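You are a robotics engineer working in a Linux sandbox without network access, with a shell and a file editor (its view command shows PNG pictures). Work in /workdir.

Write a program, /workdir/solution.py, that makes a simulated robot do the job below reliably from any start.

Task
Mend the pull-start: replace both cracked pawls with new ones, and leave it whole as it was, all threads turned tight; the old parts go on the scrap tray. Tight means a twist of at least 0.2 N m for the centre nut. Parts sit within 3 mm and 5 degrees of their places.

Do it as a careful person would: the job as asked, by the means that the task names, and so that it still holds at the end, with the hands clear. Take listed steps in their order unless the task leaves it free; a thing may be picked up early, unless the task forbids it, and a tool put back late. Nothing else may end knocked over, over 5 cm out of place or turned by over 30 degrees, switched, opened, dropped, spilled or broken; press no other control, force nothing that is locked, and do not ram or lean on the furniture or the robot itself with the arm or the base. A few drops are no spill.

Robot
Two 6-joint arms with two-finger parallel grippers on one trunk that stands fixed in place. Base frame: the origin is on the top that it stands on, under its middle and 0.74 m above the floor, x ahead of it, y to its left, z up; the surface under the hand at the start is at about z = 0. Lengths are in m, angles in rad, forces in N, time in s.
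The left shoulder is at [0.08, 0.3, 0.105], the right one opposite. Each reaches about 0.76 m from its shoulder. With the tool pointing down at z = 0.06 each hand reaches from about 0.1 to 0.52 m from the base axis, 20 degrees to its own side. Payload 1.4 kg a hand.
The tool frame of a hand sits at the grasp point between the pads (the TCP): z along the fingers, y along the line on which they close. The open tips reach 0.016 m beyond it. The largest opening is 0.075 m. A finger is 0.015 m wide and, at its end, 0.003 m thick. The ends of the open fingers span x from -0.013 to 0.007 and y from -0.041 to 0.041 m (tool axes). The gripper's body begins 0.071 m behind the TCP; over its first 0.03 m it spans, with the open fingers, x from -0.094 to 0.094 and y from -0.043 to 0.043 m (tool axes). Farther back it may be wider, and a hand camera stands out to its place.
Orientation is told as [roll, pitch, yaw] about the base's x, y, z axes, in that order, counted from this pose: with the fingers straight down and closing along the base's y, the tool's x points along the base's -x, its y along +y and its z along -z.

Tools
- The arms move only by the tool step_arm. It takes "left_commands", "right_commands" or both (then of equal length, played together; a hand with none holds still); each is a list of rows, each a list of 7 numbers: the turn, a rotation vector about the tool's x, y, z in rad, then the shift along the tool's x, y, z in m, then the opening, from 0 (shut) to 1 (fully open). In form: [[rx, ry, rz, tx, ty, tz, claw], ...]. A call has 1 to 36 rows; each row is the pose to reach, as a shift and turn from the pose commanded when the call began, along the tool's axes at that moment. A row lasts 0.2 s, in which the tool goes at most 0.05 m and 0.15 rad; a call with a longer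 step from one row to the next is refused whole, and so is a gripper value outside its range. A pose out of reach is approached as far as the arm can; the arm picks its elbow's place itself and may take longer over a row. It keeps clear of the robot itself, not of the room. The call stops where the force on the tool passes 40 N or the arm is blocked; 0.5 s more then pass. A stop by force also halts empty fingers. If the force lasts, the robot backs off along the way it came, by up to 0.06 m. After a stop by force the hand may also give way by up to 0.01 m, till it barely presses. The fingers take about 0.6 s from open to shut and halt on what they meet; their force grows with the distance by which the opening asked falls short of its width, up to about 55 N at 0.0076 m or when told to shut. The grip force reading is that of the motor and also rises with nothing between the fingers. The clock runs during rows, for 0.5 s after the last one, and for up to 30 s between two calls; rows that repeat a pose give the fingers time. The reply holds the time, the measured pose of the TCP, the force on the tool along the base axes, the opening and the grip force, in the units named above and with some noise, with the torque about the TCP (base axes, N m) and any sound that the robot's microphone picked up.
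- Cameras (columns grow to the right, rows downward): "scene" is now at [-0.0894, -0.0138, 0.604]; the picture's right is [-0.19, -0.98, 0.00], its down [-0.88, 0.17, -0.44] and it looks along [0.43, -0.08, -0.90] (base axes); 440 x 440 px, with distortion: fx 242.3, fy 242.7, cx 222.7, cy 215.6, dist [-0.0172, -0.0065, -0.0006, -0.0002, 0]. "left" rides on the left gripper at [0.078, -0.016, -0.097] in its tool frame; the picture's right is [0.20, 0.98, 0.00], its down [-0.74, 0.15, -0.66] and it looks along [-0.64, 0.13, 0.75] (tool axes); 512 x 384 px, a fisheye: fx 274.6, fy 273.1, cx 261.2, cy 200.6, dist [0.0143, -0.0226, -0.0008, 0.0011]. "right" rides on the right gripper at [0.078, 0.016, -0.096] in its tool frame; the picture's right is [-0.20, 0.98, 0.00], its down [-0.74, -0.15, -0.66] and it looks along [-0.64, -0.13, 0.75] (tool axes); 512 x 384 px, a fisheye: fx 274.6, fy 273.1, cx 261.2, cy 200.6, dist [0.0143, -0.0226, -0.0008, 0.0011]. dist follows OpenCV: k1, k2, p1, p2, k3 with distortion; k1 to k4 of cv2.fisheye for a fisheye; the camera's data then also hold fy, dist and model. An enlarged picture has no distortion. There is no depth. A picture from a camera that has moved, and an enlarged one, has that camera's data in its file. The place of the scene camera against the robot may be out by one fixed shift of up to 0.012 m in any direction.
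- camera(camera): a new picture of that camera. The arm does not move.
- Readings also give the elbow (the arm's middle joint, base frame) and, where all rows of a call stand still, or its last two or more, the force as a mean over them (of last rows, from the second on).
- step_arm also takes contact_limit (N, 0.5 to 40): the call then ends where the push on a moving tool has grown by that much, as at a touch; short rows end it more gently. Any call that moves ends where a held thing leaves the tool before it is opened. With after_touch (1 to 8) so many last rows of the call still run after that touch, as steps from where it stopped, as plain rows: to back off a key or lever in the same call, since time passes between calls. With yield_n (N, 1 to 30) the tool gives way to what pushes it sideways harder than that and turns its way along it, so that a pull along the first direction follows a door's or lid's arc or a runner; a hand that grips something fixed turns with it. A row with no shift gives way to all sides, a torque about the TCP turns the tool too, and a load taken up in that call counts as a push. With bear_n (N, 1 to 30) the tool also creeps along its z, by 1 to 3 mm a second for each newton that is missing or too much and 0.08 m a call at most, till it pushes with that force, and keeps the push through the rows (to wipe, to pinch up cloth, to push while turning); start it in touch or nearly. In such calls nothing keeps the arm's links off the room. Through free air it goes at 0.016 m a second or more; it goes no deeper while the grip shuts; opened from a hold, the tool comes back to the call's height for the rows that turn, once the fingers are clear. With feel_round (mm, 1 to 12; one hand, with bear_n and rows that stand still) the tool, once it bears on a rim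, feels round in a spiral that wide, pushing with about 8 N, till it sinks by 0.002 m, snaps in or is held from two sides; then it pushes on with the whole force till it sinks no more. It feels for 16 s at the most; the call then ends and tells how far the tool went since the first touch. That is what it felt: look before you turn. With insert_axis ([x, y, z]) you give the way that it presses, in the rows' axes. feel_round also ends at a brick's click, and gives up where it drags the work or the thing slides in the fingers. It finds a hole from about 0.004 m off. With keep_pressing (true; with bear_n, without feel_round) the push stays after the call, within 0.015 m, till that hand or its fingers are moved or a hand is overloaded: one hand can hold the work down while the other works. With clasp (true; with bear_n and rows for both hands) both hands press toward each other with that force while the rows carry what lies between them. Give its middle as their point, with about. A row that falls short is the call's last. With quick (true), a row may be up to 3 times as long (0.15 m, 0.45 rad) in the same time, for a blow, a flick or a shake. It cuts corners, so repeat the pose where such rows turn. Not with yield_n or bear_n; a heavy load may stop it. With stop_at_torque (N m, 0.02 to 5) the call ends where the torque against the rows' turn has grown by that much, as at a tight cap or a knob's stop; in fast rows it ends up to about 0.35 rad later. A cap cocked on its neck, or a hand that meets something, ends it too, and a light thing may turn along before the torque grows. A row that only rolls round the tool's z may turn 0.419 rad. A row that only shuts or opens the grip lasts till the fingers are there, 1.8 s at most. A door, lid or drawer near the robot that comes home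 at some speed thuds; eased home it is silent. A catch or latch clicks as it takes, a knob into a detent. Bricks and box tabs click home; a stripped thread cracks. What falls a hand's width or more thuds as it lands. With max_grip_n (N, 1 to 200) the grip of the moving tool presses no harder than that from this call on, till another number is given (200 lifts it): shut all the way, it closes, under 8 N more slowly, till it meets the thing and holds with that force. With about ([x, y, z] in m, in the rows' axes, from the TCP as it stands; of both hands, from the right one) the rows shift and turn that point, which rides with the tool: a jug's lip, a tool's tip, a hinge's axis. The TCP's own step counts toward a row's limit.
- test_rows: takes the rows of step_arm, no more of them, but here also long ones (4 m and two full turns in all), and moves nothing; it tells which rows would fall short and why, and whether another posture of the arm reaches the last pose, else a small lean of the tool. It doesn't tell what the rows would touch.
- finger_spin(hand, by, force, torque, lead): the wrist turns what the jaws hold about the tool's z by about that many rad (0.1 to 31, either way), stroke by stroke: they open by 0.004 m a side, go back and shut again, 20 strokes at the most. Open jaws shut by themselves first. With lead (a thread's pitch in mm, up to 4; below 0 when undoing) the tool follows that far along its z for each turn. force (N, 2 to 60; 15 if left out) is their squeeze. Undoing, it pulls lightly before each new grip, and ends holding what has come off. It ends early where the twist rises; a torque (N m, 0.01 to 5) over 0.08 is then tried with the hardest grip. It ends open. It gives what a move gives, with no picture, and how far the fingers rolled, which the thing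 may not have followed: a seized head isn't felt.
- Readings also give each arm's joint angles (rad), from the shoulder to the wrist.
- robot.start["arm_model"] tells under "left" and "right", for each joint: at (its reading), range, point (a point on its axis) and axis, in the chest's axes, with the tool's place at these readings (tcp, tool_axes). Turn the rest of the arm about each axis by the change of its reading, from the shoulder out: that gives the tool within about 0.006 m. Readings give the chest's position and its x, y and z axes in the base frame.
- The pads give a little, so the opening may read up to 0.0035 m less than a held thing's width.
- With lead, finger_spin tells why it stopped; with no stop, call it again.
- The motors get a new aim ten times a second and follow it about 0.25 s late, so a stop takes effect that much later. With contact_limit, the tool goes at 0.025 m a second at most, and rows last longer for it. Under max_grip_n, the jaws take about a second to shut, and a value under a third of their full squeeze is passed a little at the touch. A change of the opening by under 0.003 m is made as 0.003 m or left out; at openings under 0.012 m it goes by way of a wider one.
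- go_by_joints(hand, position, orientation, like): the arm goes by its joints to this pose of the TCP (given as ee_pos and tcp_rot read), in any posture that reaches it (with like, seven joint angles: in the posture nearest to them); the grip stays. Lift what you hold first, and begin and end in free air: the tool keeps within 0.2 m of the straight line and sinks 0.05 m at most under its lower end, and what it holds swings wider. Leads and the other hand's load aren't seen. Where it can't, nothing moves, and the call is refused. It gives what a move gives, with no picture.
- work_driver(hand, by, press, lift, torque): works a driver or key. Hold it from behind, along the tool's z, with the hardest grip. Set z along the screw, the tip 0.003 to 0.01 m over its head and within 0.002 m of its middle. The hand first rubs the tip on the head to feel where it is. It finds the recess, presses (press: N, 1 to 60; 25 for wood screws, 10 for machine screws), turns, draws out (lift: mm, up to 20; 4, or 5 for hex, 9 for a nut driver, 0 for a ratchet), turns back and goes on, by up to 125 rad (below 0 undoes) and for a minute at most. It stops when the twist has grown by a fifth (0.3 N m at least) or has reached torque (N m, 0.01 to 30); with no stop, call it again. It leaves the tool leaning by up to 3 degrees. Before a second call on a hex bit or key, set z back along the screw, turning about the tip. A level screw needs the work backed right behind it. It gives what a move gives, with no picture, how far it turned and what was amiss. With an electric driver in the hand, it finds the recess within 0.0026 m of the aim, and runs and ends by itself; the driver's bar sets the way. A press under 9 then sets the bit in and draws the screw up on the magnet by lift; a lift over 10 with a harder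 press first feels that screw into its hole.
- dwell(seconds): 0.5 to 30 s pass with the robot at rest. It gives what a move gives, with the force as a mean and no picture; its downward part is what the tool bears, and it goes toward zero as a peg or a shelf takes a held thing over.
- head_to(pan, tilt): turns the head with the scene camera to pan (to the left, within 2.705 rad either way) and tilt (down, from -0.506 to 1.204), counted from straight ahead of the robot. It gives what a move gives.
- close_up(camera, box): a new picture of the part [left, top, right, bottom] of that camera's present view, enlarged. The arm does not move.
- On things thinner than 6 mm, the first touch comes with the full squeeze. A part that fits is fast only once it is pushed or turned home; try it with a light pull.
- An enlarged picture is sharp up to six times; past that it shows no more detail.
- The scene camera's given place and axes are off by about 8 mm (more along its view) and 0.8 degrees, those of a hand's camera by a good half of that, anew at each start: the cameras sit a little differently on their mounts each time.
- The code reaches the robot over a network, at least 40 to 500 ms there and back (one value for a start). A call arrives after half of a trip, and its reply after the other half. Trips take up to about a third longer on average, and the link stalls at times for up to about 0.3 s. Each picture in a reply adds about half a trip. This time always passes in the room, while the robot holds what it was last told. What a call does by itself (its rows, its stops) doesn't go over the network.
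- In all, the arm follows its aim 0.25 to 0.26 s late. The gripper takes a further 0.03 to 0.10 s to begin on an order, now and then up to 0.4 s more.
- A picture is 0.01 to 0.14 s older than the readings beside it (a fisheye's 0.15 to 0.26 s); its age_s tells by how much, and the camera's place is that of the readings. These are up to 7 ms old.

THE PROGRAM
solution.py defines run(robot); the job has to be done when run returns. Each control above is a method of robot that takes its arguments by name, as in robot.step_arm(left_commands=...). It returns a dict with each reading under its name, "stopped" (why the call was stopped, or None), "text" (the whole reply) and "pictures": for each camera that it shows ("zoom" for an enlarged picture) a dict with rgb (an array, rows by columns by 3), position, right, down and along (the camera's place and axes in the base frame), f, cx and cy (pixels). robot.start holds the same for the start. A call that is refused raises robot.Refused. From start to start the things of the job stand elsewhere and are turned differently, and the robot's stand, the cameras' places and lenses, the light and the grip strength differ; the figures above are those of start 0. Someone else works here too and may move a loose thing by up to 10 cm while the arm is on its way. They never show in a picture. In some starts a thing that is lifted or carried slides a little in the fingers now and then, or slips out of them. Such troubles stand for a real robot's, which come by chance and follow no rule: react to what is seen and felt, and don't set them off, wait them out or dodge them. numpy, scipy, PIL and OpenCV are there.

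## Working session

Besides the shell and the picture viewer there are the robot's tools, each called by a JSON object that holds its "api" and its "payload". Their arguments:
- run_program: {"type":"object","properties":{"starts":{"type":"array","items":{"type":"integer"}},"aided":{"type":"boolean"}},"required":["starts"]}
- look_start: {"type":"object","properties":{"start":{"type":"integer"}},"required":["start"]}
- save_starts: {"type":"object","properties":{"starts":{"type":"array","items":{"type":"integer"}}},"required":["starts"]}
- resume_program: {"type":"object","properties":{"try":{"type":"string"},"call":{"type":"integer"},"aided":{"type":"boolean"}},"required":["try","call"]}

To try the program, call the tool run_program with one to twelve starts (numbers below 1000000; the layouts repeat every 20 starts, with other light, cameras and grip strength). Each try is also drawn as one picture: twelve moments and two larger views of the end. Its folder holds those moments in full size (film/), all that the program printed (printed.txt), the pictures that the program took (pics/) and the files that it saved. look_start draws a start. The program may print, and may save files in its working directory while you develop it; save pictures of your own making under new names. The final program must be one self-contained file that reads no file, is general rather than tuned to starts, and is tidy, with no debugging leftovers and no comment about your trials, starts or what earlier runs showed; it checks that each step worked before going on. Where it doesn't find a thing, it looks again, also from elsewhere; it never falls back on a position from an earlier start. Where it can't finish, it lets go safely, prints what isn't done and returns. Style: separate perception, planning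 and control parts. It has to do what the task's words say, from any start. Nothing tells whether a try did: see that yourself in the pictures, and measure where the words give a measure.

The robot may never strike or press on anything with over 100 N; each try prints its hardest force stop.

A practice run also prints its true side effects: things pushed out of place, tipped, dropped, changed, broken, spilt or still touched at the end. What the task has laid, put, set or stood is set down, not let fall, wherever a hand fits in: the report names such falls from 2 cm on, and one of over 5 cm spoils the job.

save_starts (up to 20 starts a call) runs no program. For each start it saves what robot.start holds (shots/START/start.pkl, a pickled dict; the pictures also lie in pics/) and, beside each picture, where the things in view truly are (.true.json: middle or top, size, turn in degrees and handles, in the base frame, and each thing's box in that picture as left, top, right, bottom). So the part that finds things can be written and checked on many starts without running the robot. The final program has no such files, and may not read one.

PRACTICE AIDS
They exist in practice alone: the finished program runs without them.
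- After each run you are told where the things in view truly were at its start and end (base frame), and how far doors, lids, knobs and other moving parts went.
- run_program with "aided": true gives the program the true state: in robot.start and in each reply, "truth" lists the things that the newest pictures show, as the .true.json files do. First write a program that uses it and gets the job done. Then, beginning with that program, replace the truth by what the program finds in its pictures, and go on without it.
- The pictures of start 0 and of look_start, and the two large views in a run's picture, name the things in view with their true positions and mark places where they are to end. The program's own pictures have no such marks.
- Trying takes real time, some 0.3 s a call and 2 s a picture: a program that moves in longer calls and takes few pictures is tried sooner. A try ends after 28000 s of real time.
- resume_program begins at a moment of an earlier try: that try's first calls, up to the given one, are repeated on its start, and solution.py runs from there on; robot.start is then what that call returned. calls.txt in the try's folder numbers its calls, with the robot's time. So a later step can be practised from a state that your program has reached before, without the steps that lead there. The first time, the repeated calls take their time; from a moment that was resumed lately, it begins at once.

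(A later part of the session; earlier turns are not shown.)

```bash
cd /workdir; cat src/40_arm.py; cat runs/021_start208/notes.txt | head -40
```

```text
# ---------------------------------------------------------------------------------------------
# Control: the arms
# ---------------------------------------------------------------------------------------------

JOINTS = [0, 1, 3, 4, 5, 6]        # the third of the seven readings belongs to no joint


class Linkage:
    """An arm's geometry, as the robot's own readings have it."""

    def __init__(self, start, side):
        model, chest = start["arm_model"][side], np.array(start["chest position"])
        self.rest = np.array(model["at"])[JOINTS]
        self.limits = np.array(model["range"])[JOINTS]
        self.points = np.array(model["point"])[JOINTS] + chest
        self.axes = unit(np.array(model["axis"])[JOINTS])
        self.tool = pose_of(square_up(np.array(model["tool_axes"]).T), np.array(model["tcp"]) + chest)

    def chain(self, joints):
        """The tool's pose, and a point on each joint's axis with that axis."""
        pose, points, axes = np.eye(4), np.empty((6, 3)), np.empty((6, 3))
        for n, (point, axis, angle) in enumerate(zip(self.points, self.axes, joints - self.rest)):
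            points[n], axes[n] = carry(pose, point), pose[:3, :3] @ axis
            step = turn(axis * angle)
            step[:3, 3] = point - step[:3, :3] @ point
            pose = pose @ step
        return pose @ self.tool, points, axes

    def pose(self, joints):
        return self.chain(joints)[0]

    def jacobian(self, joints):
        pose, points, axes = self.chain(joints)
        return np.vstack([axes.T, np.cross(axes, pose[:3, 3] - points).T])

    def weight_torques(self, joints):
        """Roughly what the arm's own weight asks of each joint, in N m."""
        pose, points, axes = self.chain(joints)
        middles = np.vstack([(points[1:4] + points[2:5]) / 2, points[5], carry(pose, (-0.03, 0, -0.1))])
        weights = np.outer([1.4, 1.0, 0.45, 0.4, 0.8], -9.81 * UP)
        return np.array([np.cross(middles[max(n - 1, 0):] - points[n], weights[max(n - 1, 0):]).sum(0)
                         @ axes[n] for n in range(6)])

    def solve(self, goal, joints, pose=None):
        """The joint angles near these that bring the tool to the goal, or None."""
        for _ in range(25):
            now = (pose or self.pose)(joints)
            miss = np.r_[to_twist(goal @ inverse(now))[:3], goal[:3, 3] - now[:3, 3]]
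            if np.abs(miss).max() < 1e-5:
                return joints
            jacobian = self.jacobian(joints)
            step = np.linalg.solve(jacobian.T @ jacobian + 1e-6 * np.eye(6), jacobian.T @ miss)
            joints = joints + step / max(1.0, np.abs(step).max() / 0.5)
        return None

    def refine(self, joints, told):
        """The joint angles that agree best with their own coarse readings and the tool's."""
        now, weights = self.pose(joints), 1 / spread(0.06, 0.08)
        miss = np.r_[to_twist(told @ inverse(now))[:3], told[:3, 3] - now[:3, 3]]
        system = np.vstack([weights[:, None] * self.jacobian(joints), np.eye(6) / (0.07 * DEG)])
        return joints + np.linalg.lstsq(system, np.r_[weights * miss, np.zeros(6)], rcond=None)[0]

    def margin(self, joints):
        return min((joints - self.limits[:, 0]).min(), (self.limits[:, 1] - joints).min())


class Calibration:
    """A Kalman filter for where the tool truly is, given the joints' readings.

    Its state: the joints' zero errors, their give under weight, the pose of the arm's foot, the
    pose of the hand on the wrist, and a small drift that only holds near the last sighting.
    """
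    DRIFT = spread([0.12, 0.12, 0.25], 0.4)

    def __init__(self, linkage):
        self.linkage = linkage
        self.state = np.r_[np.zeros(6), np.array([0, 0.1, 0.15, 1.1, 0.8, 0]) * DEG, np.zeros(18)]
        self.cover = np.diag(np.r_[np.full(6, 1.8 * DEG), np.array([0.01, 0.1, 0.15, 0.4, 0.5, 0.01]) * DEG,
                                   spread([0.4, 0.4, 1.0], [10, 10, 3]), spread(0.4, 1.0), self.DRIFT] ** 2)

    def pose(self, joints, state=None):
        zero, give, foot, hand, drift = np.split(self.state if state is None else state, 5)
        bent = joints + zero + give * self.linkage.weight_torques(joints)
        return from_twist(foot) @ self.linkage.pose(bent) @ from_twist(hand + drift)

    def _slopes(self, joints):
        back = inverse(self.pose(joints))
        return np.stack([to_twist(back @ self.pose(joints, self.state + nudge))
                         for nudge in np.eye(30) * 1e-6], -1) / 1e-6

    def doubt(self, joints):
        """The covariance of the tool's pose, in its own axes."""
        slopes = self._slopes(joints)
        return slopes @ self.cover @ slopes.T

    def moved(self, joint_travel):
        keep = 0.9 * np.exp(-joint_travel / 0.3)
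        self.state[24:] *= keep
        self.cover[24:] *= keep
        self.cover[:, 24:] *= keep
        self.cover[24:, 24:] += (1 - keep ** 2) * np.diag(self.DRIFT ** 2)

    def sighted(self, joints, tool, cover):
        """Takes in a measured pose of the tool, with its covariance in the tool's axes."""
        slopes = self._slopes(joints)
        miss = to_twist(inverse(self.pose(joints)) @ tool)
        gain = self.cover @ slopes.T @ np.linalg.inv(slopes @ self.cover @ slopes.T + cover)
        self.state += gain @ miss
        self.cover = (np.eye(30) - gain @ slopes) @ self.cover


def twist_map(pose):
    """Turns a twist in the axes of a frame at this pose into the same motion in the outer axes."""
    rotation = pose[:3, :3]
    return np.block([[rotation, np.zeros((3, 3))], [np.cross(pose[:3, 3], rotation.T).T, rotation]])


class Arm:
    """One arm: moves its tool to true poses, leading each joint by as much as its friction holds."""
    ROWS, ROW_SHIFT, ROW_TURN = 36, 30 * MM, 0.12
    STRETCHED = 0.3                # the elbow's angle at which the arm is all but straight
    STIFFNESS = np.array([70, 70, 70, 10, 10, 7.5])        # of the joints, in N m a radian

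    def __init__(self, robot, side):
        self.robot, self.side = robot, side
        self.linkage = Linkage(robot.start, side)
        self.calibration = Calibration(self.linkage)
        self.joints = self.linkage.rest
        self.read(robot.start)
        self.aim = self.joints
        self.claw = 1.0
        self.lead = np.outer([-1, 1], [0.006, 0.007, 0.007, 0.007, 0.005, 0.008])
        self.told_mount = inverse(self.told) @ View(robot.start["pictures"][side]).told_pose
        self.mount = self.told_mount

    def read(self, reply):
        self.reply = reply
        self.told = (shift(*reply[self.side + "_ee_pos"])
                     @ pose_of(Rotation.from_euler("xyz", reply[self.side + "_tcp_rot"]).as_matrix())
                     @ POINTING_DOWN)
        joints = self.linkage.refine(np.array(reply[self.side + "_joint angles"])[JOINTS], self.told)
        self.calibration.moved(np.abs(joints - self.joints).max())
        self.joints = joints
        self.opening = reply[self.side + "_grip_width"]
        self.force = np.array(reply[self.side + "_ft_force"])
        self.moment = np.array(reply[self.side + "_moment"])
        return reply

    @property
    def pose(self):
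        return self.calibration.pose(self.joints)

    @property
    def neutral(self):
        return self.lead.mean(0)

    @property
    def squeezes(self):
        return self.claw * FULL_OPENING < self.opening - 1.5 * MM

    @property
    def foot(self):
        return shift(*self.linkage.points[0, :2])

    def bearing(self, pose):
        """The direction in which a pose lies from the arm's foot."""
        return np.arctan2(pose[1, 3] - self.foot[1, 3], pose[0, 3] - self.foot[0, 3])

    def roll(self, tool):
        """How far a downward tool is turned away from its bearing."""
        return wrap(yaw_of(tool @ POINTING_DOWN) - self.bearing(tool))

    def solve(self, goal, near=None):
        """Joint angles for a true pose; the wrist is first turned the way that stays in its range."""
        if near is None:
            near = self.linkage.rest + np.r_[self.bearing(goal) * self.linkage.axes[0, 2], 0, 0, 0, 0,
                                             self.roll(goal) * self.linkage.axes[5, 2]]
        return self.linkage.solve(goal, near, self.calibration.pose)

    def margin(self, goal):
        """How far the joints stay from their limits at this pose."""
        hopeful = apart(goal, self.foot) < 0.6 and abs(self.roll(goal)) < 135 * DEG
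        joints = self.solve(goal) if hopeful else None
        return -1.0 if joints is None else min(self.linkage.margin(joints), joints[2] - self.STRETCHED)

    def within_limits(self, joints):
        return np.clip(joints, *(self.linkage.limits + [0.003, -0.003]).T)

    def play(self, aims, claws=None, **options):
        """Sends joint aims, a row each."""
        claws = [self.claw] * len(aims) if claws is None else claws
        for first in range(0, len(aims), self.ROWS):
            back = inverse(self.linkage.pose(self.aim))
            part = [self.within_limits(aim) for aim in aims[first:first + self.ROWS]]
            rows = [[float(value) for value in np.r_[to_twist(back @ self.linkage.pose(aim)), claw]]
                    for aim, claw in zip(part, claws[first:])]
            before = self.joints  # DEV
            wall = time.time()  # DEV
            try:
                self.read(self.robot.step_arm(**{self.side + "_commands": rows}, **options))
            except self.robot.Refused as refusal:
                raise Hindered(f"a move of the {self.side} arm was refused") from refusal
            self.aim, self.claw = part[-1], rows[-1][6]
            record("play", wall=time.time() - wall, now=wall, side=self.side, before=before, aims=np.array(part), q=self.joints, F=self.force, M=self.moment, w=self.opening, lead=self.lead.copy(), t=self.reply["time_s"], stopped=self.reply["stopped"], text=self.reply["text"], pose=self.pose)  # DEV
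            if self.reply["stopped"]:
                self.aim = self.joints
                return False
        return True

    def within_reach(self, goal):
        """The goal, drawn a little toward the arm's foot if it is too far out, and its joint angles."""
        inward = unit((self.foot - goal)[:3, 3] * [1, 1, 0])
        for pull in np.arange(0, 0.06, 0.004):
            nearer = shift(*pull * inward) @ goal
            joints = self.solve(nearer)
            if joints is not None and self.linkage.margin(joints) > -0.2:
                if pull: note("   drawn in", pull)  # DEV
                return nearer, joints
        raise Hindered(f"the {self.side} arm cannot reach a place")

    def route(self, goal, pace=1.0, since=None):
        """Joint angles, a row apart, along the straight way to the goal."""
        since = self.joints if since is None else since
        start, (goal, end) = self.calibration.pose(since), self.within_reach(goal)
        length = np.linalg.norm(goal[:3, 3] - start[:3, 3])
        rows = int(max(length / self.ROW_SHIFT / pace, 1))
        while True:
            route = [since]
            for share in np.arange(1, rows + 1) / rows:
                near = since + share * (end - since)
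                pose = self.calibration.pose(near)
                pose[:3, 3] = start[:3, 3] + share * (goal[:3, 3] - start[:3, 3])
                joints = self.solve(pose, near)
                route.append(near if joints is None else joints)
            excess = self.longest_step(route)
            if excess <= 1 or rows > 3 * self.ROWS:
                return route[1:]
            rows = int(rows * excess) + 1

    def longest_step(self, route):
        """The longest step along a route, as a share of what a row may take."""
        poses = [self.linkage.pose(self.within_limits(joints)) for joints in route]
        steps = np.array([to_twist(inverse(a) @ b) for a, b in zip(poses, poses[1:])])
        return max(np.linalg.norm(steps[:, :3], axis=1).max() / self.ROW_TURN,
                   np.linalg.norm(steps[:, 3:], axis=1).max() / (1.3 * self.ROW_SHIFT))

    def led(self, route):
        """The aims that take the joints along a route in spite of their friction, and their last ways."""
        way, aims = np.zeros(6), []
        for step, joints in zip(np.diff([self.joints] + route, axis=0), route):
            way = np.where(np.abs(step) > 0.0004, np.sign(step), way)
            aims.append(joints + self.neutral + way * (self.lead[1] - self.neutral))
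        return aims, way

    def pressing(self, force):
        """By how much the joints have to be led for the tool to press straight down with this force."""
        return -force * self.linkage.jacobian(self.joints)[5] / self.STIFFNESS

    def follow(self, route, opening=None, free=True):
        """Runs through the joint angles and comes to rest on the last, with the motors slack."""
        aims, way = self.led(route)
        aims += [aims[-1]] * 2 + [route[-1] + self.neutral]
        done = self.play(aims, None if opening is None else [opening / FULL_OPENING] * len(aims))
        short = self.within_limits(route[-1]) - self.joints
        if done and free and np.abs(short).max() > 0.04:
            self.aim = self.joints + self.neutral
        elif done and free:
            learnt = 0.6 * np.clip(short, -0.006, 0.006) * np.array([way < 0, way > 0])
            self.lead = np.clip(self.lead + learnt, [[-0.022], [-0.004]], [[0.004], [0.022]])
        return done

    def move(self, goal, opening=None, pace=1.0):
        """Moves straight through free air."""
        return self.follow(self.route(goal, pace), opening)

    def home_in(self, goal, within):
        """Corrects the pose till the tool point is that near the goal."""
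        for _ in range(5):
            miss = to_twist(inverse(self.pose) @ goal)
            askew = np.linalg.norm(miss[:3]) > 0.8 * DEG
            if np.linalg.norm(miss[3:]) < within and not askew:
                break
            if askew or np.linalg.norm(miss[3:]) > 5 * MM:
                route = self.route(goal)
            else:
                step = np.linalg.solve(self.linkage.jacobian(self.joints)[3:, :3], goal[:3, 3] - self.pose[:3, 3])
                route = [self.joints + np.r_[step, 0, 0, 0]]
            if not self.follow(route):
                break
        note("   home", _, dm(to_twist(inverse(self.pose) @ goal)))  # DEV

    def lower(self, goal, pace=0.15):
        """Goes down to a pose where it may meet something; returns by how much it stays above it."""
        near = raised(goal, 12 * MM)
        route = self.route(near, 0.3) if self.pose[2, 3] > near[2, 3] + 8 * MM else []
        self.follow(route + self.route(goal, pace, route[-1] if route else None), free=False)
        note("   lower", round((self.pose[2, 3] - goal[2, 3]) / MM, 1), self.force)  # DEV
        return self.pose[2, 3] - goal[2, 3]

    def set_opening(self, opening, **options):
        self.play([self.aim] * 2, [opening / FULL_OPENING] * 2, **options)
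== STEP 0 find the parts call 0 t 0 20:42:50
scan scene scrap tray fit_resting [ -0.5   -1.28 -38.54 363.13 -88.22  11.65] 0.92
scan scene new pawl fit_resting [  -0.05   -0.16  -47.12  148.76 -119.23   11.12] 1.0
scan scene new pawl fit_resting [ -0.01  -0.18  11.45 239.71 -51.25  11.03] 0.85
== STEP 1 undo the centre nut call 10 t 5.3 20:43:08
survey [-0.01 -0.01 -0.  ] False
fingers left [ 0.01  0.12  0.08 -0.1  -1.46 -1.99] 1.0
fingers left [-0.08  0.12 -0.12 -0.02  0.08 -0.19] 0.92
rim left 59.8 171 0.95 [-2.31  1.87 -0.09 -6.53 12.22 -6.26]
rim left 12.5 218 1.0 [ 0.4  -0.23 -0.14  0.86  2.11 -0.05]
rim left 7.6 222 1.0 [-0.05 -0.69 -0.02  2.7   1.88 -1.02]
rim left 4.1 232 1.0 [-0.38 -0.16  0.09 -0.42 -0.6   0.65]
rim left 2.3 213 1.0 [-0.2   0.    0.04 -0.31 -0.42 -0.  ]
   nut at [-0.13  0.21  0.32  0.24 71.66] 72.0 0.99 housing [0. 0. 0.]
rim left 1.7 196 1.0 [-0.04  0.05  0.08  0.13  0.98  0.14]
   nut at [-0.12  0.09  0.09  0.12 71.39] 71.83 0.99 housing [0. 0. 0.]
   home 0 [-0.26  0.08  0.03  0.02  0.02 -0.83]
roll -115 115 True at 116 F [2.7 2.1 7.7] M [-0.02 -0.05 -0.06] 26.2 None
   spin 205 205 0.0
rim left 12.4 205 1.0 [-0.   -0.01  0.2  -0.9   0.31  0.44]
   nut at [-0.04  0.09  0.09  0.07 72.42] 72.41 1.0 housing [0.2  0.71 0.65]
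   home 0 [ 0.06 -0.19  0.14 -0.05  0.29  0.05]
roll -115 115 True at 116 F [ 3.9 -0.8  7.1] M [ 0.12  0.05 -0.03] 26.7 None
   spin 204 204 -0.0
rim left 12.3 204 1.0 [ 0.02 -0.06  0.01  0.04  0.23  0.22]
   nut at [-0.1   0.1   0.17  0.16 73.  ] 73.21 1.0 housing [0.21 0.65 0.84]
   home 0 [ 0.16 -0.19  0.26 -0.85 -0.72  0.2 ]
roll -115 115 True at 116 F [3.3 1.5 7.5] M [-0.02 -0.12 -0.02] 26.7 None
   spin 199 199 0.0
rim left 12.3 199 1.0 [ 0.07 -0.02  0.02  0.23 -0.41  0.26]
   nut at [-0.09  0.08  0.18  0.32 73.74] 73.9 1.0 housing [0.22 0.65 0.33]
   home 0 [-0.03 -0.07  0.01 -1.45 -0.24 -0.09]
roll -115 115 True at 116 F [1.5 1.8 7.4] M [-0.03 -0.15 -0.01] 26.2 None
   spin 204 204 0.0
rim left 12.2 204 1.0 [-0.07 -0.05 -0.08 -0.01  0.43  0.18]
   nut at [-0.06  0.14  0.29  0.21 74.7 ] 74.62 1.0 housing [0.14 0.51 0.82]
   home 0 [ 0.23 -0.05 -0.05 -1.11 -0.44  0.34]
roll -115 115 True at 116 F [3.  1.5 7.4] M [-0.13 -0.13 -0.05] 26.9 None
   spin 203 203 0.0
rim left 12.1 203 1.0 [-0.05 -0.05  0.08  0.02 -0.05  0.14]
```

```bash
cd /workdir; ls runs/019_start208; head -c 1500 runs/019_start208/calls.txt; echo; head -c 600 runs/019_start208/printed.txt; grep -n "\.play(" src/*.py
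```

```text
calls.txt
film
film.png
pics
printed.txt
solution.py
1 2.6 s step_arm
2 5.2 s step_arm
3 5.2 s camera
4 5.3 s close_up
5 5.5 s camera
6 5.8 s close_up
7 5.9 s camera
8 6.0 s close_up
9 6.3 s close_up
10 6.4 s close_up
11 10.2 s step_arm

Could not undo the centre nut: after several tries, a move of the left arm was refused.
Not done: undo the centre nut; set the nut aside; take the washer off; take the retainer off; scrap the first cracked pawl; scrap the second cracked pawl; fit the first new pawl; fit the second new pawl; fit the retainer; fit the washer; start the nut; run the nut down; tighten the nut.
src/40_arm.py:265:        done = self.play(aims, None if opening is None else [opening / FULL_OPENING] * len(aims))
src/40_arm.py:303:        self.play([self.aim] * 2, [opening / FULL_OPENING] * 2, **options)
src/80_nut.py:59:            arm.play(aims + aims[-1:], [self.OPEN / FULL_OPENING] * (len(aims) + 1), quick=True)
src/80_nut.py:89:        done = arm.play(list(np.array(aims + aims[-1:] * rest) + arm.pressing(press)), quick=True)
src/80_nut.py:117:        arm.play([arm.joints + arm.neutral])
src/80_nut.py:119:        arm.play(arm.led([arm.solve(raised(before, 4 * MM))])[0] * 2)
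src/80_nut.py:148:                self.hand.arm.play([self.hand.arm.joints + self.hand.arm.neutral] * 2)
```

```bash
cd /workdir; cat src/70_handler.py
```

```text
# ---------------------------------------------------------------------------------------------
# Control: taking parts, setting them down and seating them
# ---------------------------------------------------------------------------------------------

class Handler:
    """Brings parts to their destinations with either hand, and finds them again when they are lost."""
    GRIP_FORCE = 30

    def __init__(self, head, arms, bench):
        self.head, self.bench = head, bench
        self.hands = [Hand(arm, bench) for arm in arms]
        self.planner = Planner(bench, self.hands)
        self.at_work = None            # the hand that is over the bench
        self.helper = None             # the hand that holds the housing for it

    # -- Getting about

    def load(self, hand):
        return next((thing for thing in self.bench.things if thing.carrier is hand.arm), None)

    def travel(self, hand, goal, opening=None):
        part = self.load(hand)
        done = hand.arm.follow(self.planner.way(hand.arm, goal, part, opening), opening)
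        self.check_hold(hand)
        if not done:
            raise Hindered(f"the {hand.name} arm was stopped on its way")

    def check_hold(self, hand):
        part = self.load(hand)
        if part is not None and hand.arm.opening < part.width - 4.5 * MM:
            print(f"The {part.kind.name} slipped out of the {hand.name} hand.")
            self.bench.put_down(part)
            self.bench.housing.touched |= part.carrier is self.bench.housing
            hand.arm.follow(hand.arm.route(raised(hand.arm.pose, 0.015)), part.width + PLAY)
            raise Lost(part)

    def park(self):
        """Sets down or lets go of what the hands hold, and takes them back to their own sides."""
        while self.at_work is not None:
            hand = self.at_work
            if self.load(hand) is not None:
                self.set_aside(hand, self.load(hand))
            elif hand.arm.squeezes:
                hand.arm.set_opening(hand.arm.opening + PLAY)
            self.travel(hand, parking_pose(hand.arm))
            self.at_work, self.helper = self.helper, None

    def use(self, hand):
        """Gives the bench over to this hand."""
        if self.at_work is not hand:
            self.park()
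            self.at_work = hand
        if not hand.calibrated:
            self.calibrate(hand)

    def calibrate(self, hand):
        """Starts afresh, with looks at the fingers and at the rim from several sides."""
        arm, housing = hand.arm, self.bench.housing
        side = np.sign(arm.foot[1, 3])
        for aside, yaw in ((0.16, 15), (0.18, 55), (0.15, 0), (0.19, 35)):
            arm.calibration, arm.mount = Calibration(arm.linkage), arm.told_mount
            x, y = housing.pose[:2, 3]
            self.travel(hand, flat(x - 0.025, y + side * aside, 0.125, -side * yaw * DEG) @ POINTING_DOWN, 0.045)
            self.survey_housing()
            housing.touched = False
            found = hand.find_fingers(hand.take(), 22)
            if not (found and hand.find_fingers(hand.enlarge((0, 0, 4 * MM), 0.04), 12) and hand.look()):
                continue
            distance, sightings = apart(arm.foot, housing.pose), 0
            spot = arm.foot @ turn(UP * arm.bearing(housing.pose)) @ shift(min(distance, 0.36), 0, 0.113)
            for roll in np.array([1, 0, -1]) * (90 if distance < 0.38 else 55) * DEG:
                self.travel(hand, spot @ turn(UP * roll) @ POINTING_DOWN)
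                sightings += hand.look()
            if sightings >= 2:
                hand.calibrated = True
                return
        raise Trouble(f"the {hand.name} hand does not make out its fingers and the housing")

    # -- Finding things

    def survey_housing(self):
        """Checks with the head whether the housing has been moved."""
        housing, pose = self.bench.housing, self.head.find_housing()
        if pose is not None: note("survey", dm(to_twist(inverse(housing.pose) @ pose))[2:5], housing.touched)  # DEV
        if pose is not None and np.abs(to_twist(inverse(pose) @ housing.pose) / spread(2.5, 4)).max() > 1:
            housing.pose, housing.touched = pose, True
        return pose is not None

    def find_again(self, thing):
        """Clears the head's view and searches the bench; a hand that has lost the housing is calibrated anew."""
        housing, loser = self.bench.housing, self.at_work
        self.park()
        if thing is housing:
            if not any(self.survey_housing() for _ in self.head.angles()):
                raise Trouble("the housing is not to be found")
            for hand in self.hands:
                hand.calibrated &= hand is not loser
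            return
        thing.lost_at.append(thing.pose)
        near, *leads = thing.lost_at
        pose = next((pose for pose in self.sightings(thing, near)
                     if sum(apart(pose, lead) < 0.015 for lead in leads) < 2), None)
        if pose is None:
            raise Trouble(f"the {thing.kind.name} is not to be found where a hand can take it")
        if apart(pose, thing.pose) > 0.02:
            thing.missed = []
        self.bench.put(thing, pose)

    def sightings(self, thing, near):
        """Yields where a lost thing is seen: by the head, by a hand from two sides, and by the turned head."""
        known = [other.pose for other in self.bench.things if other is not thing and other.kind is thing.kind]
        for number, _ in enumerate(self.head.angles()):
            self.survey_housing()
            yield from self.head.find(self.bench, thing.kind, near, known)
            if number == 0:
                yield from self.close_sightings(thing.kind, near, known)
                self.park()

    def close_sightings(self, kind, near, known):
        bench = self.bench
        for hand in sorted(self.hands, key=lambda hand: apart(hand.arm.foot, near)):
            for roll in (-70 * DEG, 70 * DEG):
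                tool = flat(*near[:2, 3], 0.115, hand.arm.bearing(near) + roll) @ POINTING_DOWN
                if self.planner.ease(hand, tool, FULL_OPENING, bench.terrain(2 * MM)) > -0.15:
                    self.use(hand)
                    self.travel(hand, tool, FULL_OPENING)
                    hand.look()
                    yield from hand.scan(bench, kind, [levelled(near, kind.core)], 0.08, known)

    def persist(self, action, tries):
        """Repeats an action till it tells that it is done, getting over what goes wrong on the way."""
        lost, reason = None, "it did not succeed"
        for _ in range(tries):
            try:
                if lost is not None:
                    self.find_again(lost)
                    lost = None
                if action():
                    return
            except Lost as trouble:
                lost, reason = trouble.thing, trouble
                note("LOST", lost.kind.name if hasattr(lost, "kind") else "housing")  # DEV
            except Hindered as trouble:
                reason = trouble
                note("HINDERED", trouble)  # DEV
        raise Trouble(f"after several tries, {reason}")

    # -- Moving parts

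    def bring(self, part, destination):
        """Moves a part, leg by leg, till it is seen to lie at its destination."""
        def one_leg():
            if isinstance(part.carrier, Arm):
                self.deliver(self.at_work, part, destination)
            elif not destination.holds(part):
                leg = self.planner.leg(part, destination, self.at_work)
                note("leg", part.kind.name, leg.hand.name, round(leg.ease, 2), leg.final, dm(to_twist(leg.grip @ POINTING_DOWN))[:3], dm(to_twist(leg.stop))[2:])  # DEV
                if self.take(part, leg):
                    self.deliver(leg.hand, part, destination, None if leg.final else leg.stop)
            return not isinstance(part.carrier, Arm) and destination.holds(part)
        self.persist(one_leg, 16)

    def take(self, part, leg):
        """Picks a part up; false if it lies otherwise than was planned for, or is missed."""
        hand, arm = leg.hand, leg.hand.arm
        self.use(hand)
        planned = self.planner.lying(part)
        part.missed.append(planned @ leg.grip)         # stands against this grip unless it comes off
        self.travel(hand, withdrawn(planned @ leg.grip, HOVER), leg.width + PLAY)
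        hand.locate(part)
        pose, part.width = self.planner.lying(part), leg.width
        if np.abs(to_twist(inverse(planned) @ pose) / spread(8, 8)).max() > 1:
            del part.missed[-1]
            return False
        goal = pose @ leg.grip
        route = arm.route(withdrawn(goal, 0.6 * HOVER), 0.5)
        if not arm.follow(route + arm.route(goal, 0.3, route[-1])) or arm.pose[2, 3] > goal[2, 3] + 4 * MM:
            self.let_go(hand, part)
            return False
        arm.home_in(goal, 1.2 * MM)
        arm.set_opening(0, max_grip_n=self.GRIP_FORCE)
        on_housing = part.carrier is self.bench.housing
        self.bench.housing.touched |= on_housing
        note("grip", part.kind.name, round(arm.opening / MM, 1), dm(to_twist(inverse(arm.pose) @ goal)))  # DEV
        if not -3.5 * MM < arm.opening - leg.width < 1.5 * MM:
            self.let_go(hand, part)
            return False
        part.missed = []
        self.hold(part, leg)
        if on_housing:
            top = STUD_TOP if self.bench.on_stud(part.middle) else PIN_TOP
            rise = max(top + 7 * MM - lowest_corner(part.kind, part.pose)[2], 5 * MM)
            arm.follow(arm.route(raised(arm.pose, rise), 0.15), free=False)
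            self.check_hold(hand)
            hand.look()
        return True

    @staticmethod
    def hold(part, leg):
        """Notes that the pads have centred the part between them and squared it up."""
        arm, core = leg.hand.arm, part.kind.core
        local = inverse(arm.pose) @ part.pose
        squared = turn_between(local[:3, :3] @ leg.grip[:3, 1], ACROSS) @ pose_of(local[:3, :3])
        part.local, part.carrier = shift(*carry(local, core) * [1, 0, 1]) @ squared @ shift(*-core), arm

    def let_go(self, hand, part):
        arm = hand.arm
        arm.set_opening(part.width + PLAY)
        arm.move(withdrawn(arm.pose, HOVER), pace=0.4)

    def release(self, hand, part):
        """Lets go of a part that rests on something, and looks at how it lies."""
        self.bench.put_down(part)
        self.let_go(hand, part)
        hand.locate(part)

    def deliver(self, hand, part, destination, relay=None):
        """Sets a held part down at the relay pose or its destination, or failing that nearby."""
        if relay is None and isinstance(destination, Seat):
            done = self.seat(hand, part, destination)
        elif relay is None:
            done = self.set_down(hand, part, lambda: destination.poses(part), destination.carrier)
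        else:
            done = self.set_down(hand, part, lambda: [relay])
        if not done:
            self.set_aside(hand, part)

    def set_aside(self, hand, part):
        """Sets a held part down on a free spot nearby, level if that is in reach, or else right where it is."""
        for spot in islice(Clearing(self.bench, part.middle).spots(part), 8):
            as_held = pose_of(part.pose[:3, :3], spot[:3, 3])
            as_held = raised(as_held, BOARD_TOP - lowest_corner(part.kind, as_held)[2])
            for poses in ([spot @ turn(UP * yaw) for yaw in TURN[::10]], [as_held]):
                if self.set_down(hand, part, lambda: poses):
                    return
        lowest = lowest_corner(part.kind, part.pose)
        hand.arm.lower(raised(hand.arm.pose, self.bench.floor(lowest)[0] - lowest[2]))
        self.release(hand, part)

    def set_down(self, hand, part, poses, tray=None):
        """Lowers a held part onto one of the poses and lets go; false if none is reached or free."""
        arm = hand.arm
        goal = self.planner.release_pose(hand, part, poses())
        if goal is not None and tray is not None:
            self.travel(hand, raised(goal @ inverse(part.local), HOVER + 3 * MM))
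            hand.locate(tray)
            goal = self.planner.release_pose(hand, part, poses())
        if goal is None:
            return False
        tool = goal @ inverse(part.local)
        self.travel(hand, raised(tool, HOVER + 3 * MM))
        rest = arm.lower(raised(tool, -1.5 * MM))
        note("down", part.kind.name, round(rest / MM, 1), arm.force)  # DEV
        self.check_hold(hand)
        if rest > 8 * MM:
            arm.move(raised(tool, HOVER))
            return False
        self.release(hand, part)
        return True

    def seat(self, hand, part, seat):
        """Threads a held part onto its pin or the stud; false if it has to be gripped anew."""
        arm = hand.arm
        for offset in np.array([(0, 0), (1, 0), (-1, 0), (0, 1), (0, -1)]) * 1.3 * MM:
            if not self.line_up(hand, part, seat):
                return False
            heading = yaw_of(arm.pose @ POINTING_DOWN)
            tool = shift(*carry(turn(UP * heading), (*offset, 0))) @ seat.pose @ inverse(part.local)
            entry = seat.post_top - seat.pose[2, 3]
            arm.home_in(raised(tool, entry + 3 * MM), 0.4 * MM)
            self.bench.housing.touched = True
            stages = [entry - 9 * MM, -2.5 * MM] if entry > 9 * MM else [-2.5 * MM]
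            went_on = all(arm.lower(raised(tool, height), 0.1) < 5.5 * MM for height in stages)
            note("seated", part.kind.name, went_on, dm(to_twist(inverse(arm.pose) @ tool)), arm.force)  # DEV
            self.check_hold(hand)
            if went_on:
                self.release(hand, part)
                return True
            arm.move(raised(tool, entry + 6 * MM), pace=0.2)
        return False

    def line_up(self, hand, part, seat):
        """Holds the part over its seat and measures both; false if the part sits badly in the fingers."""
        for _ in range(3):
            if self.planner.release_pose(hand, part, [seat.pose]) is None:
                return False
            above = raised(seat.pose, seat.post_top + 7 * MM - seat.pose[2, 3])
            self.travel(hand, above @ inverse(part.local))
            if not hand.look():
                raise Lost(self.bench.housing)
            if not hand.measure_held(part):
                return False
            miss = inverse(seat.pose) @ part.pose
            if apart(miss, np.eye(4)) < 4 * MM and tilt_of(miss) < 3 * DEG:
                return True
        return False


def withdrawn(tool, distance):
    """The tool's pose when it has risen by this much, as steeply as it can along its pads."""
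    return shift(*distance * unit(UP - tool[2, 1] * tool[:3, 1])) @ tool


def parking_pose(arm):
    return arm.foot @ shift(0.25, 0, 0.21) @ POINTING_DOWN @ turn([0, -30 * DEG, 0])
```

```bash
cd /workdir; cat src/80_nut.py src/90_job.py
```

```text
# ---------------------------------------------------------------------------------------------
# Control: turning the centre nut
# ---------------------------------------------------------------------------------------------

class NutTurner:
    """Turns the nut on its stud in strokes of the wrist, following the thread and the housing.

    Angles count counterclockwise from above, which is the way that undoes the nut.
    """
    SWING = 115 * DEG              # the wrist's roll to either side
    SHORT_SWING = 20 * DEG         # the same beside the hand that holds the housing
    FAST, SLOW = 0.38, 0.05        # rad a row
    SHUT, OPEN = NUT.width - 5 * MM, NUT.width + 15 * MM
    PRESS = 7                      # N; starts the thread, and keeps the loose housing from sliding
    TIGHT = 0.42                   # N m; the wrist's own friction makes up to 0.12 of this reading

    def __init__(self, handler):
        self.handler, self.bench = handler, handler.bench
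        self.nut, self.housing = self.bench.nut, self.bench.housing
        self.hand = None

    @property
    def height(self):
        return self.nut.pose[2, 3]

    @property
    def nut_on_stud(self):
        return self.nut.carrier is self.housing and self.bench.on_stud(self.nut.pose[:3, 3])

    def tool(self, roll, height):
        """The tool's pose on the nut, when the nut's foot is at this height."""
        housing = self.housing.pose
        return flat(*housing[:2, 3], height + NUT.grip[2] + TIP, self.hand.arm.bearing(housing) + roll) @ POINTING_DOWN

    def sweep(self, start, end, height, rise, step):
        """Aims for a roll about the stud that begins and ends gently."""
        arm, rows = self.hand.arm, int(abs(end - start) / step) + 2
        shares = np.r_[(np.arange(rows - 1) + 0.5) / (rows - 1), 1]
        route = [arm.solve(self.tool(start + share * (end - start), height + share * rise)) for share in shares]
        if any(joints is None for joints in route):
            raise Trouble("the nut is out of reach")
        return arm.led(route)[0]

    def ready(self, roll):
        """Brings the open fingers of the nearer hand round the nut at this roll."""
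        handler = self.handler
        if handler.helper is None:
            self.hand = min(handler.hands, key=lambda hand: apart(hand.arm.foot, self.housing.pose))
            handler.use(self.hand)
        arm = self.hand.arm
        if np.linalg.norm((arm.pose - self.tool(roll, self.height))[:3, 3]) > 9 * MM:
            handler.travel(self.hand, raised(self.tool(roll, self.height), 0.02), self.OPEN)
            self.measure()
            arm.move(self.tool(roll, self.height), pace=0.3)
        else:
            aims = [arm.joints + arm.neutral] * 2 + self.sweep(arm.roll(arm.pose), roll, self.height, 0, self.FAST)
            arm.play(aims + aims[-1:], [self.OPEN / FULL_OPENING] * (len(aims) + 1), quick=True)
        self.measure()
        arm.home_in(self.tool(roll, self.height), 1.5 * MM)

    def measure(self):
        """Sees where the housing has crept to, and how high the nut is on the stud."""
        if not self.hand.look():
            raise Lost(self.housing)
        view = self.hand.enlarge(self.nut.middle, 0.025)
        for height in np.r_[self.height, np.linspace(NUT_SEAT[2, 3], STUD_TOP, 5)]:
            fit = NUT.outline.match(view, raised(self.housing.pose, height), spread(0.3, [0.3, 0.3, 3]),
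                                    hidden=self.hand.hidden(), first_reach=2.5)
            note("   nut at", dm(to_twist(inverse(self.housing.pose) @ fit.pose))[[0, 1, 3, 4, 5]], round(self.height / MM, 2), round(fit.support, 2), "housing", dm(to_twist(inverse(self.bench.board) @ self.housing.pose))[2:5])  # DEV
            record("fit", what="nut", name="nut", guess=self.nut.pose, pose=fit.pose, support=fit.support, housing=self.housing.pose)  # DEV
            if fit.support > SURE:
                miss = fit.pose[2, 3] - self.height
                self.nut.local = shift(z=self.height + miss * (0.5 if abs(miss) < 0.5 * MM else 1))
                return
        raise Lost(self.nut)

    def grip(self, opening):
        self.housing.touched = True
        self.hand.arm.set_opening(opening, max_grip_n=200)
        if self.hand.arm.opening < NUT.width - 3.5 * MM:
            raise Lost(self.nut)

    def roll(self, start, end, step, press=0.0, rest=1):
        """Turns the gripped nut from one roll of the wrist to another, along its thread."""
        arm, rise = self.hand.arm, PITCH * (end - start) / (2 * np.pi)
        aims = [arm.joints + arm.neutral] * (2 if press else 0) + self.sweep(start, end, self.height, rise, step)
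        done = arm.play(list(np.array(aims + aims[-1:] * rest) + arm.pressing(press)), quick=True)
        note("roll", round(start / DEG), round(end / DEG), done, "at", round(arm.roll(arm.pose) / DEG), "F", arm.force, "M", arm.moment, round(arm.opening / MM, 1), arm.reply["stopped"])  # DEV
        if not done:
            raise Hindered("a turn of the nut was stopped")
        self.nut.local = shift(z=max(self.height + rise, NUT_SEAT[2, 3] - 0.5 * MM))

    # -- Undoing

    def undo(self):
        """One stroke outward; true when the nut has come off."""
        if not self.nut_on_stud:
            return True
        self.ready(-self.SWING)
        self.grip(self.SHUT)
        self.roll(-self.SWING, self.SWING, self.FAST, self.PRESS)
        if self.height < THREAD_START[2, 3] or not self.comes_off():
            return False
        arm = self.hand.arm
        self.nut.settle(flat(*carry(arm.pose, UP * TIP) - NUT.grip, yaw_of(arm.pose @ POINTING_DOWN)), arm)
        arm.set_opening(0, max_grip_n=Handler.GRIP_FORCE)
        arm.follow(arm.route(raised(arm.pose, STUD_TOP + 7 * MM - self.height), 0.15), free=False)
        self.handler.check_hold(self.hand)
        self.hand.look()
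        return True

    def comes_off(self):
        """Pulls lightly at the gripped nut and tells whether it follows."""
        arm = self.hand.arm
        arm.play([arm.joints + arm.neutral])
        before = arm.pose
        arm.play(arm.led([arm.solve(raised(before, 4 * MM))])[0] * 2)
        note("   pull", round((arm.pose[2, 3] - before[2, 3]) / MM, 1), arm.force)  # DEV
        return arm.pose[2, 3] - before[2, 3] > 1.5 * MM

    # -- Doing up

    def run_down(self):
        """One stroke inward; true when the nut is so near its seat that it might drag the housing round."""
        self.ready(self.SWING)
        angle = min(2 * self.SWING, 2 * np.pi * (self.height - NUT_SEAT[2, 3]) / PITCH)
        if angle < 40 * DEG:
            return True
        starting = self.height > THREAD_START[2, 3] - PITCH
        self.grip(self.SHUT)
        self.roll(self.SWING, self.SWING - angle, self.FAST * (0.5 if starting else 1), self.PRESS)
        return False

    def tighten(self):
        """Twists the nut home against the other hand's hold; true when it is tight on a housing set straight."""
        middle, twists = self.hold_housing(), [0.0]
        for _ in range(10):
            roll = middle + self.SHORT_SWING
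            self.ready(roll)
            self.grip(0)
            while roll > middle - self.SHORT_SWING + DEG and not self.is_tight(twists):
                end = max(roll - (4 if twists[-1] > 0.2 else 10) * DEG, middle - self.SHORT_SWING)
                self.roll(roll, end, self.SLOW, rest=5)
                roll, twists = end, twists + [self.hand.arm.moment[2]]
            if self.is_tight(twists):
                self.hand.arm.play([self.hand.arm.joints + self.hand.arm.neutral] * 2)
                self.handler.park()
                return not self.straighten_housing()
        return False

    def is_tight(self, twists):
        """Whether the twist has passed its mark, or stays well over what is asked while the hold gives."""
        return twists[-1] > self.TIGHT or min(twists[-4:]) > 0.8 * self.TIGHT

    def hold_housing(self):
        """Has the other hand hold the housing by a lug; returns the roll at which the hands keep clear."""
        handler = self.handler
        handler.park()
        handler.survey_housing()
        self.hand, helper = sorted(handler.hands, key=lambda hand: apart(hand.arm.foot, self.housing.pose))
        arm = helper.arm
        handler.use(helper)
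        lug = max(LUGS, key=lambda lug: arm.margin(self.housing.pose @ lug @ LUG_GRIP))
        handler.travel(helper, raised(self.housing.pose @ lug @ LUG_GRIP, 0.07), LUG_WIDTH + 14 * MM)
        helper.look()
        arm.move(raised(self.housing.pose @ lug @ LUG_GRIP, 0.03), pace=0.4)
        if not helper.look():
            raise Lost(self.housing)
        tool = self.housing.pose @ lug @ LUG_GRIP
        self.housing.touched = True
        if arm.lower(tool) > 5 * MM:
            raise Hindered("the fingers do not get round the housing's lug")
        arm.home_in(tool, MM)
        arm.set_opening(0, max_grip_n=40)
        note("lug", round(arm.opening / MM, 1), round(arm.margin(tool), 2), arm.force)  # DEV
        if abs(arm.opening - LUG_WIDTH) > 4 * MM:
            raise Hindered("the housing's lug was missed")
        handler.at_work, handler.helper = self.hand, helper
        across = yaw_of(self.housing.pose @ lug) + np.pi / 2 - self.hand.arm.bearing(self.housing.pose)
        return wrap(2 * across) / 2

    def straighten_housing(self):
        """Turns the housing back by its tight nut if it has crept far round; true if it had."""
        self.handler.survey_housing()
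        askew = np.clip(yaw_of(inverse(self.bench.board) @ self.housing.pose), -50 * DEG, 50 * DEG)
        note("askew", round(askew / DEG, 1))  # DEV
        if abs(askew) < 20 * DEG:
            return False
        self.ready(askew / 2)
        self.grip(0)
        self.roll(askew / 2, -askew / 2, self.SLOW)
        return True


# ---------------------------------------------------------------------------------------------
# Planning: the steps of the job
# ---------------------------------------------------------------------------------------------

class Job:
    """The steps in the leaflet's order."""

    def __init__(self, robot):
        self.head = Head(robot)
        self.arms = [Arm(robot, side) for side in ("left", "right")]
        self.bench = self.handler = self.turner = None

    def steps(self):
        return [("find the parts", self.take_stock),
                ("undo the centre nut", self.undo_nut),
                ("set the nut aside", lambda: self.set_aside(self.bench.nut, 0.005, 0.19)),
                ("take the washer off", lambda: self.set_aside(self.bench.washer, 0.055, 0.19)),
                ("take the retainer off", lambda: self.set_aside(self.bench.retainer, 0.10, 0.145)),
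                ("scrap the first cracked pawl", lambda: self.scrap(0)),
                ("scrap the second cracked pawl", lambda: self.scrap(1)),
                ("fit the first new pawl", lambda: self.fit(self.bench.new_pawls[0], PAWL_SEATS[1], PIN_TOP)),
                ("fit the second new pawl", lambda: self.fit(self.bench.new_pawls[1], PAWL_SEATS[0], PIN_TOP)),
                ("fit the retainer", lambda: self.fit(self.bench.retainer, RETAINER_SEAT, STUD_TOP)),
                ("fit the washer", lambda: self.fit(self.bench.washer, WASHER_SEAT, STUD_TOP)),
                ("start the nut", lambda: self.fit(self.bench.nut, THREAD_START, STUD_TOP)),
                ("run the nut down", self.run_nut_down),
                ("tighten the nut", lambda: self.handler.persist(self.turner.tighten, 5))]

    def take_stock(self):
        for arm in self.arms:
            route = arm.route(raised(arm.pose, 0.075) @ turn([0, -25 * DEG, 0]))
            arm.follow(route + arm.route(parking_pose(arm), since=route[-1]))
        for _ in self.head.angles():
            pose = self.head.find_housing()
            if pose is None:
                continue
            bench = self.bench = Bench(pose)
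            beside = pose @ shift(0, -0.2)
            trays = list(islice(self.head.find(bench, TRAY, beside, []), 1))
            pawls = list(islice(self.head.find(bench, NEW_PAWL, beside @ shift(-0.1), []), 2))
            if trays and len(pawls) == 2:
                bench.tray, bench.new_pawls = Thing(TRAY, trays[0]), [Thing(NEW_PAWL, pawl) for pawl in pawls]
                self.handler = Handler(self.head, self.arms, bench)
                self.turner = NutTurner(self.handler)
                return
        raise Trouble("the pull-start, the scrap tray and two new pawls are not all to be seen")

    def undo_nut(self):
        self.handler.persist(self.turner.undo, 20)

    def set_aside(self, part, x, y):
        """Lays a part on the board's field for parts taken off, near this place beside the housing."""
        self.handler.bring(part, Clearing(self.bench, carry(self.bench.board, (x, y, 0))))

    def scrap(self, number):
        self.handler.bring(self.bench.old_pawls[number], TrayFloor(self.bench))

    def fit(self, part, local, post_top):
        self.handler.bring(part, Seat(self.bench, local, post_top))

    def run_nut_down(self):
        def stroke():
            if not self.turner.nut_on_stud:
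                self.fit(self.bench.nut, THREAD_START, STUD_TOP)
            return self.turner.run_down()
        self.handler.persist(stroke, 20)

    def clear_hands(self):
        def park():
            self.handler.park()
            return True
        if self.handler is not None:
            self.handler.persist(park, 3)


def run(robot):
    job = Job(robot)
    job, first = resumed(job, robot)  # DEV
    steps = job.steps()
    for number, (name, step) in enumerate(steps):
        if skip(job, number, first, name): continue  # DEV
        try:
            step()
        except Exception as trouble:
            import traceback; note(traceback.format_exc())  # DEV
            print(f"Could not {name}: {trouble}.")
            print("Not done: " + "; ".join(name for name, _ in steps[number:]) + ".")
            break
    else:
        print("Both pawls are replaced and the nut is tight.")
    try:
        job.clear_hands()
    except Exception as trouble:
        print(f"Could not take the hands clear: {trouble}.")
```

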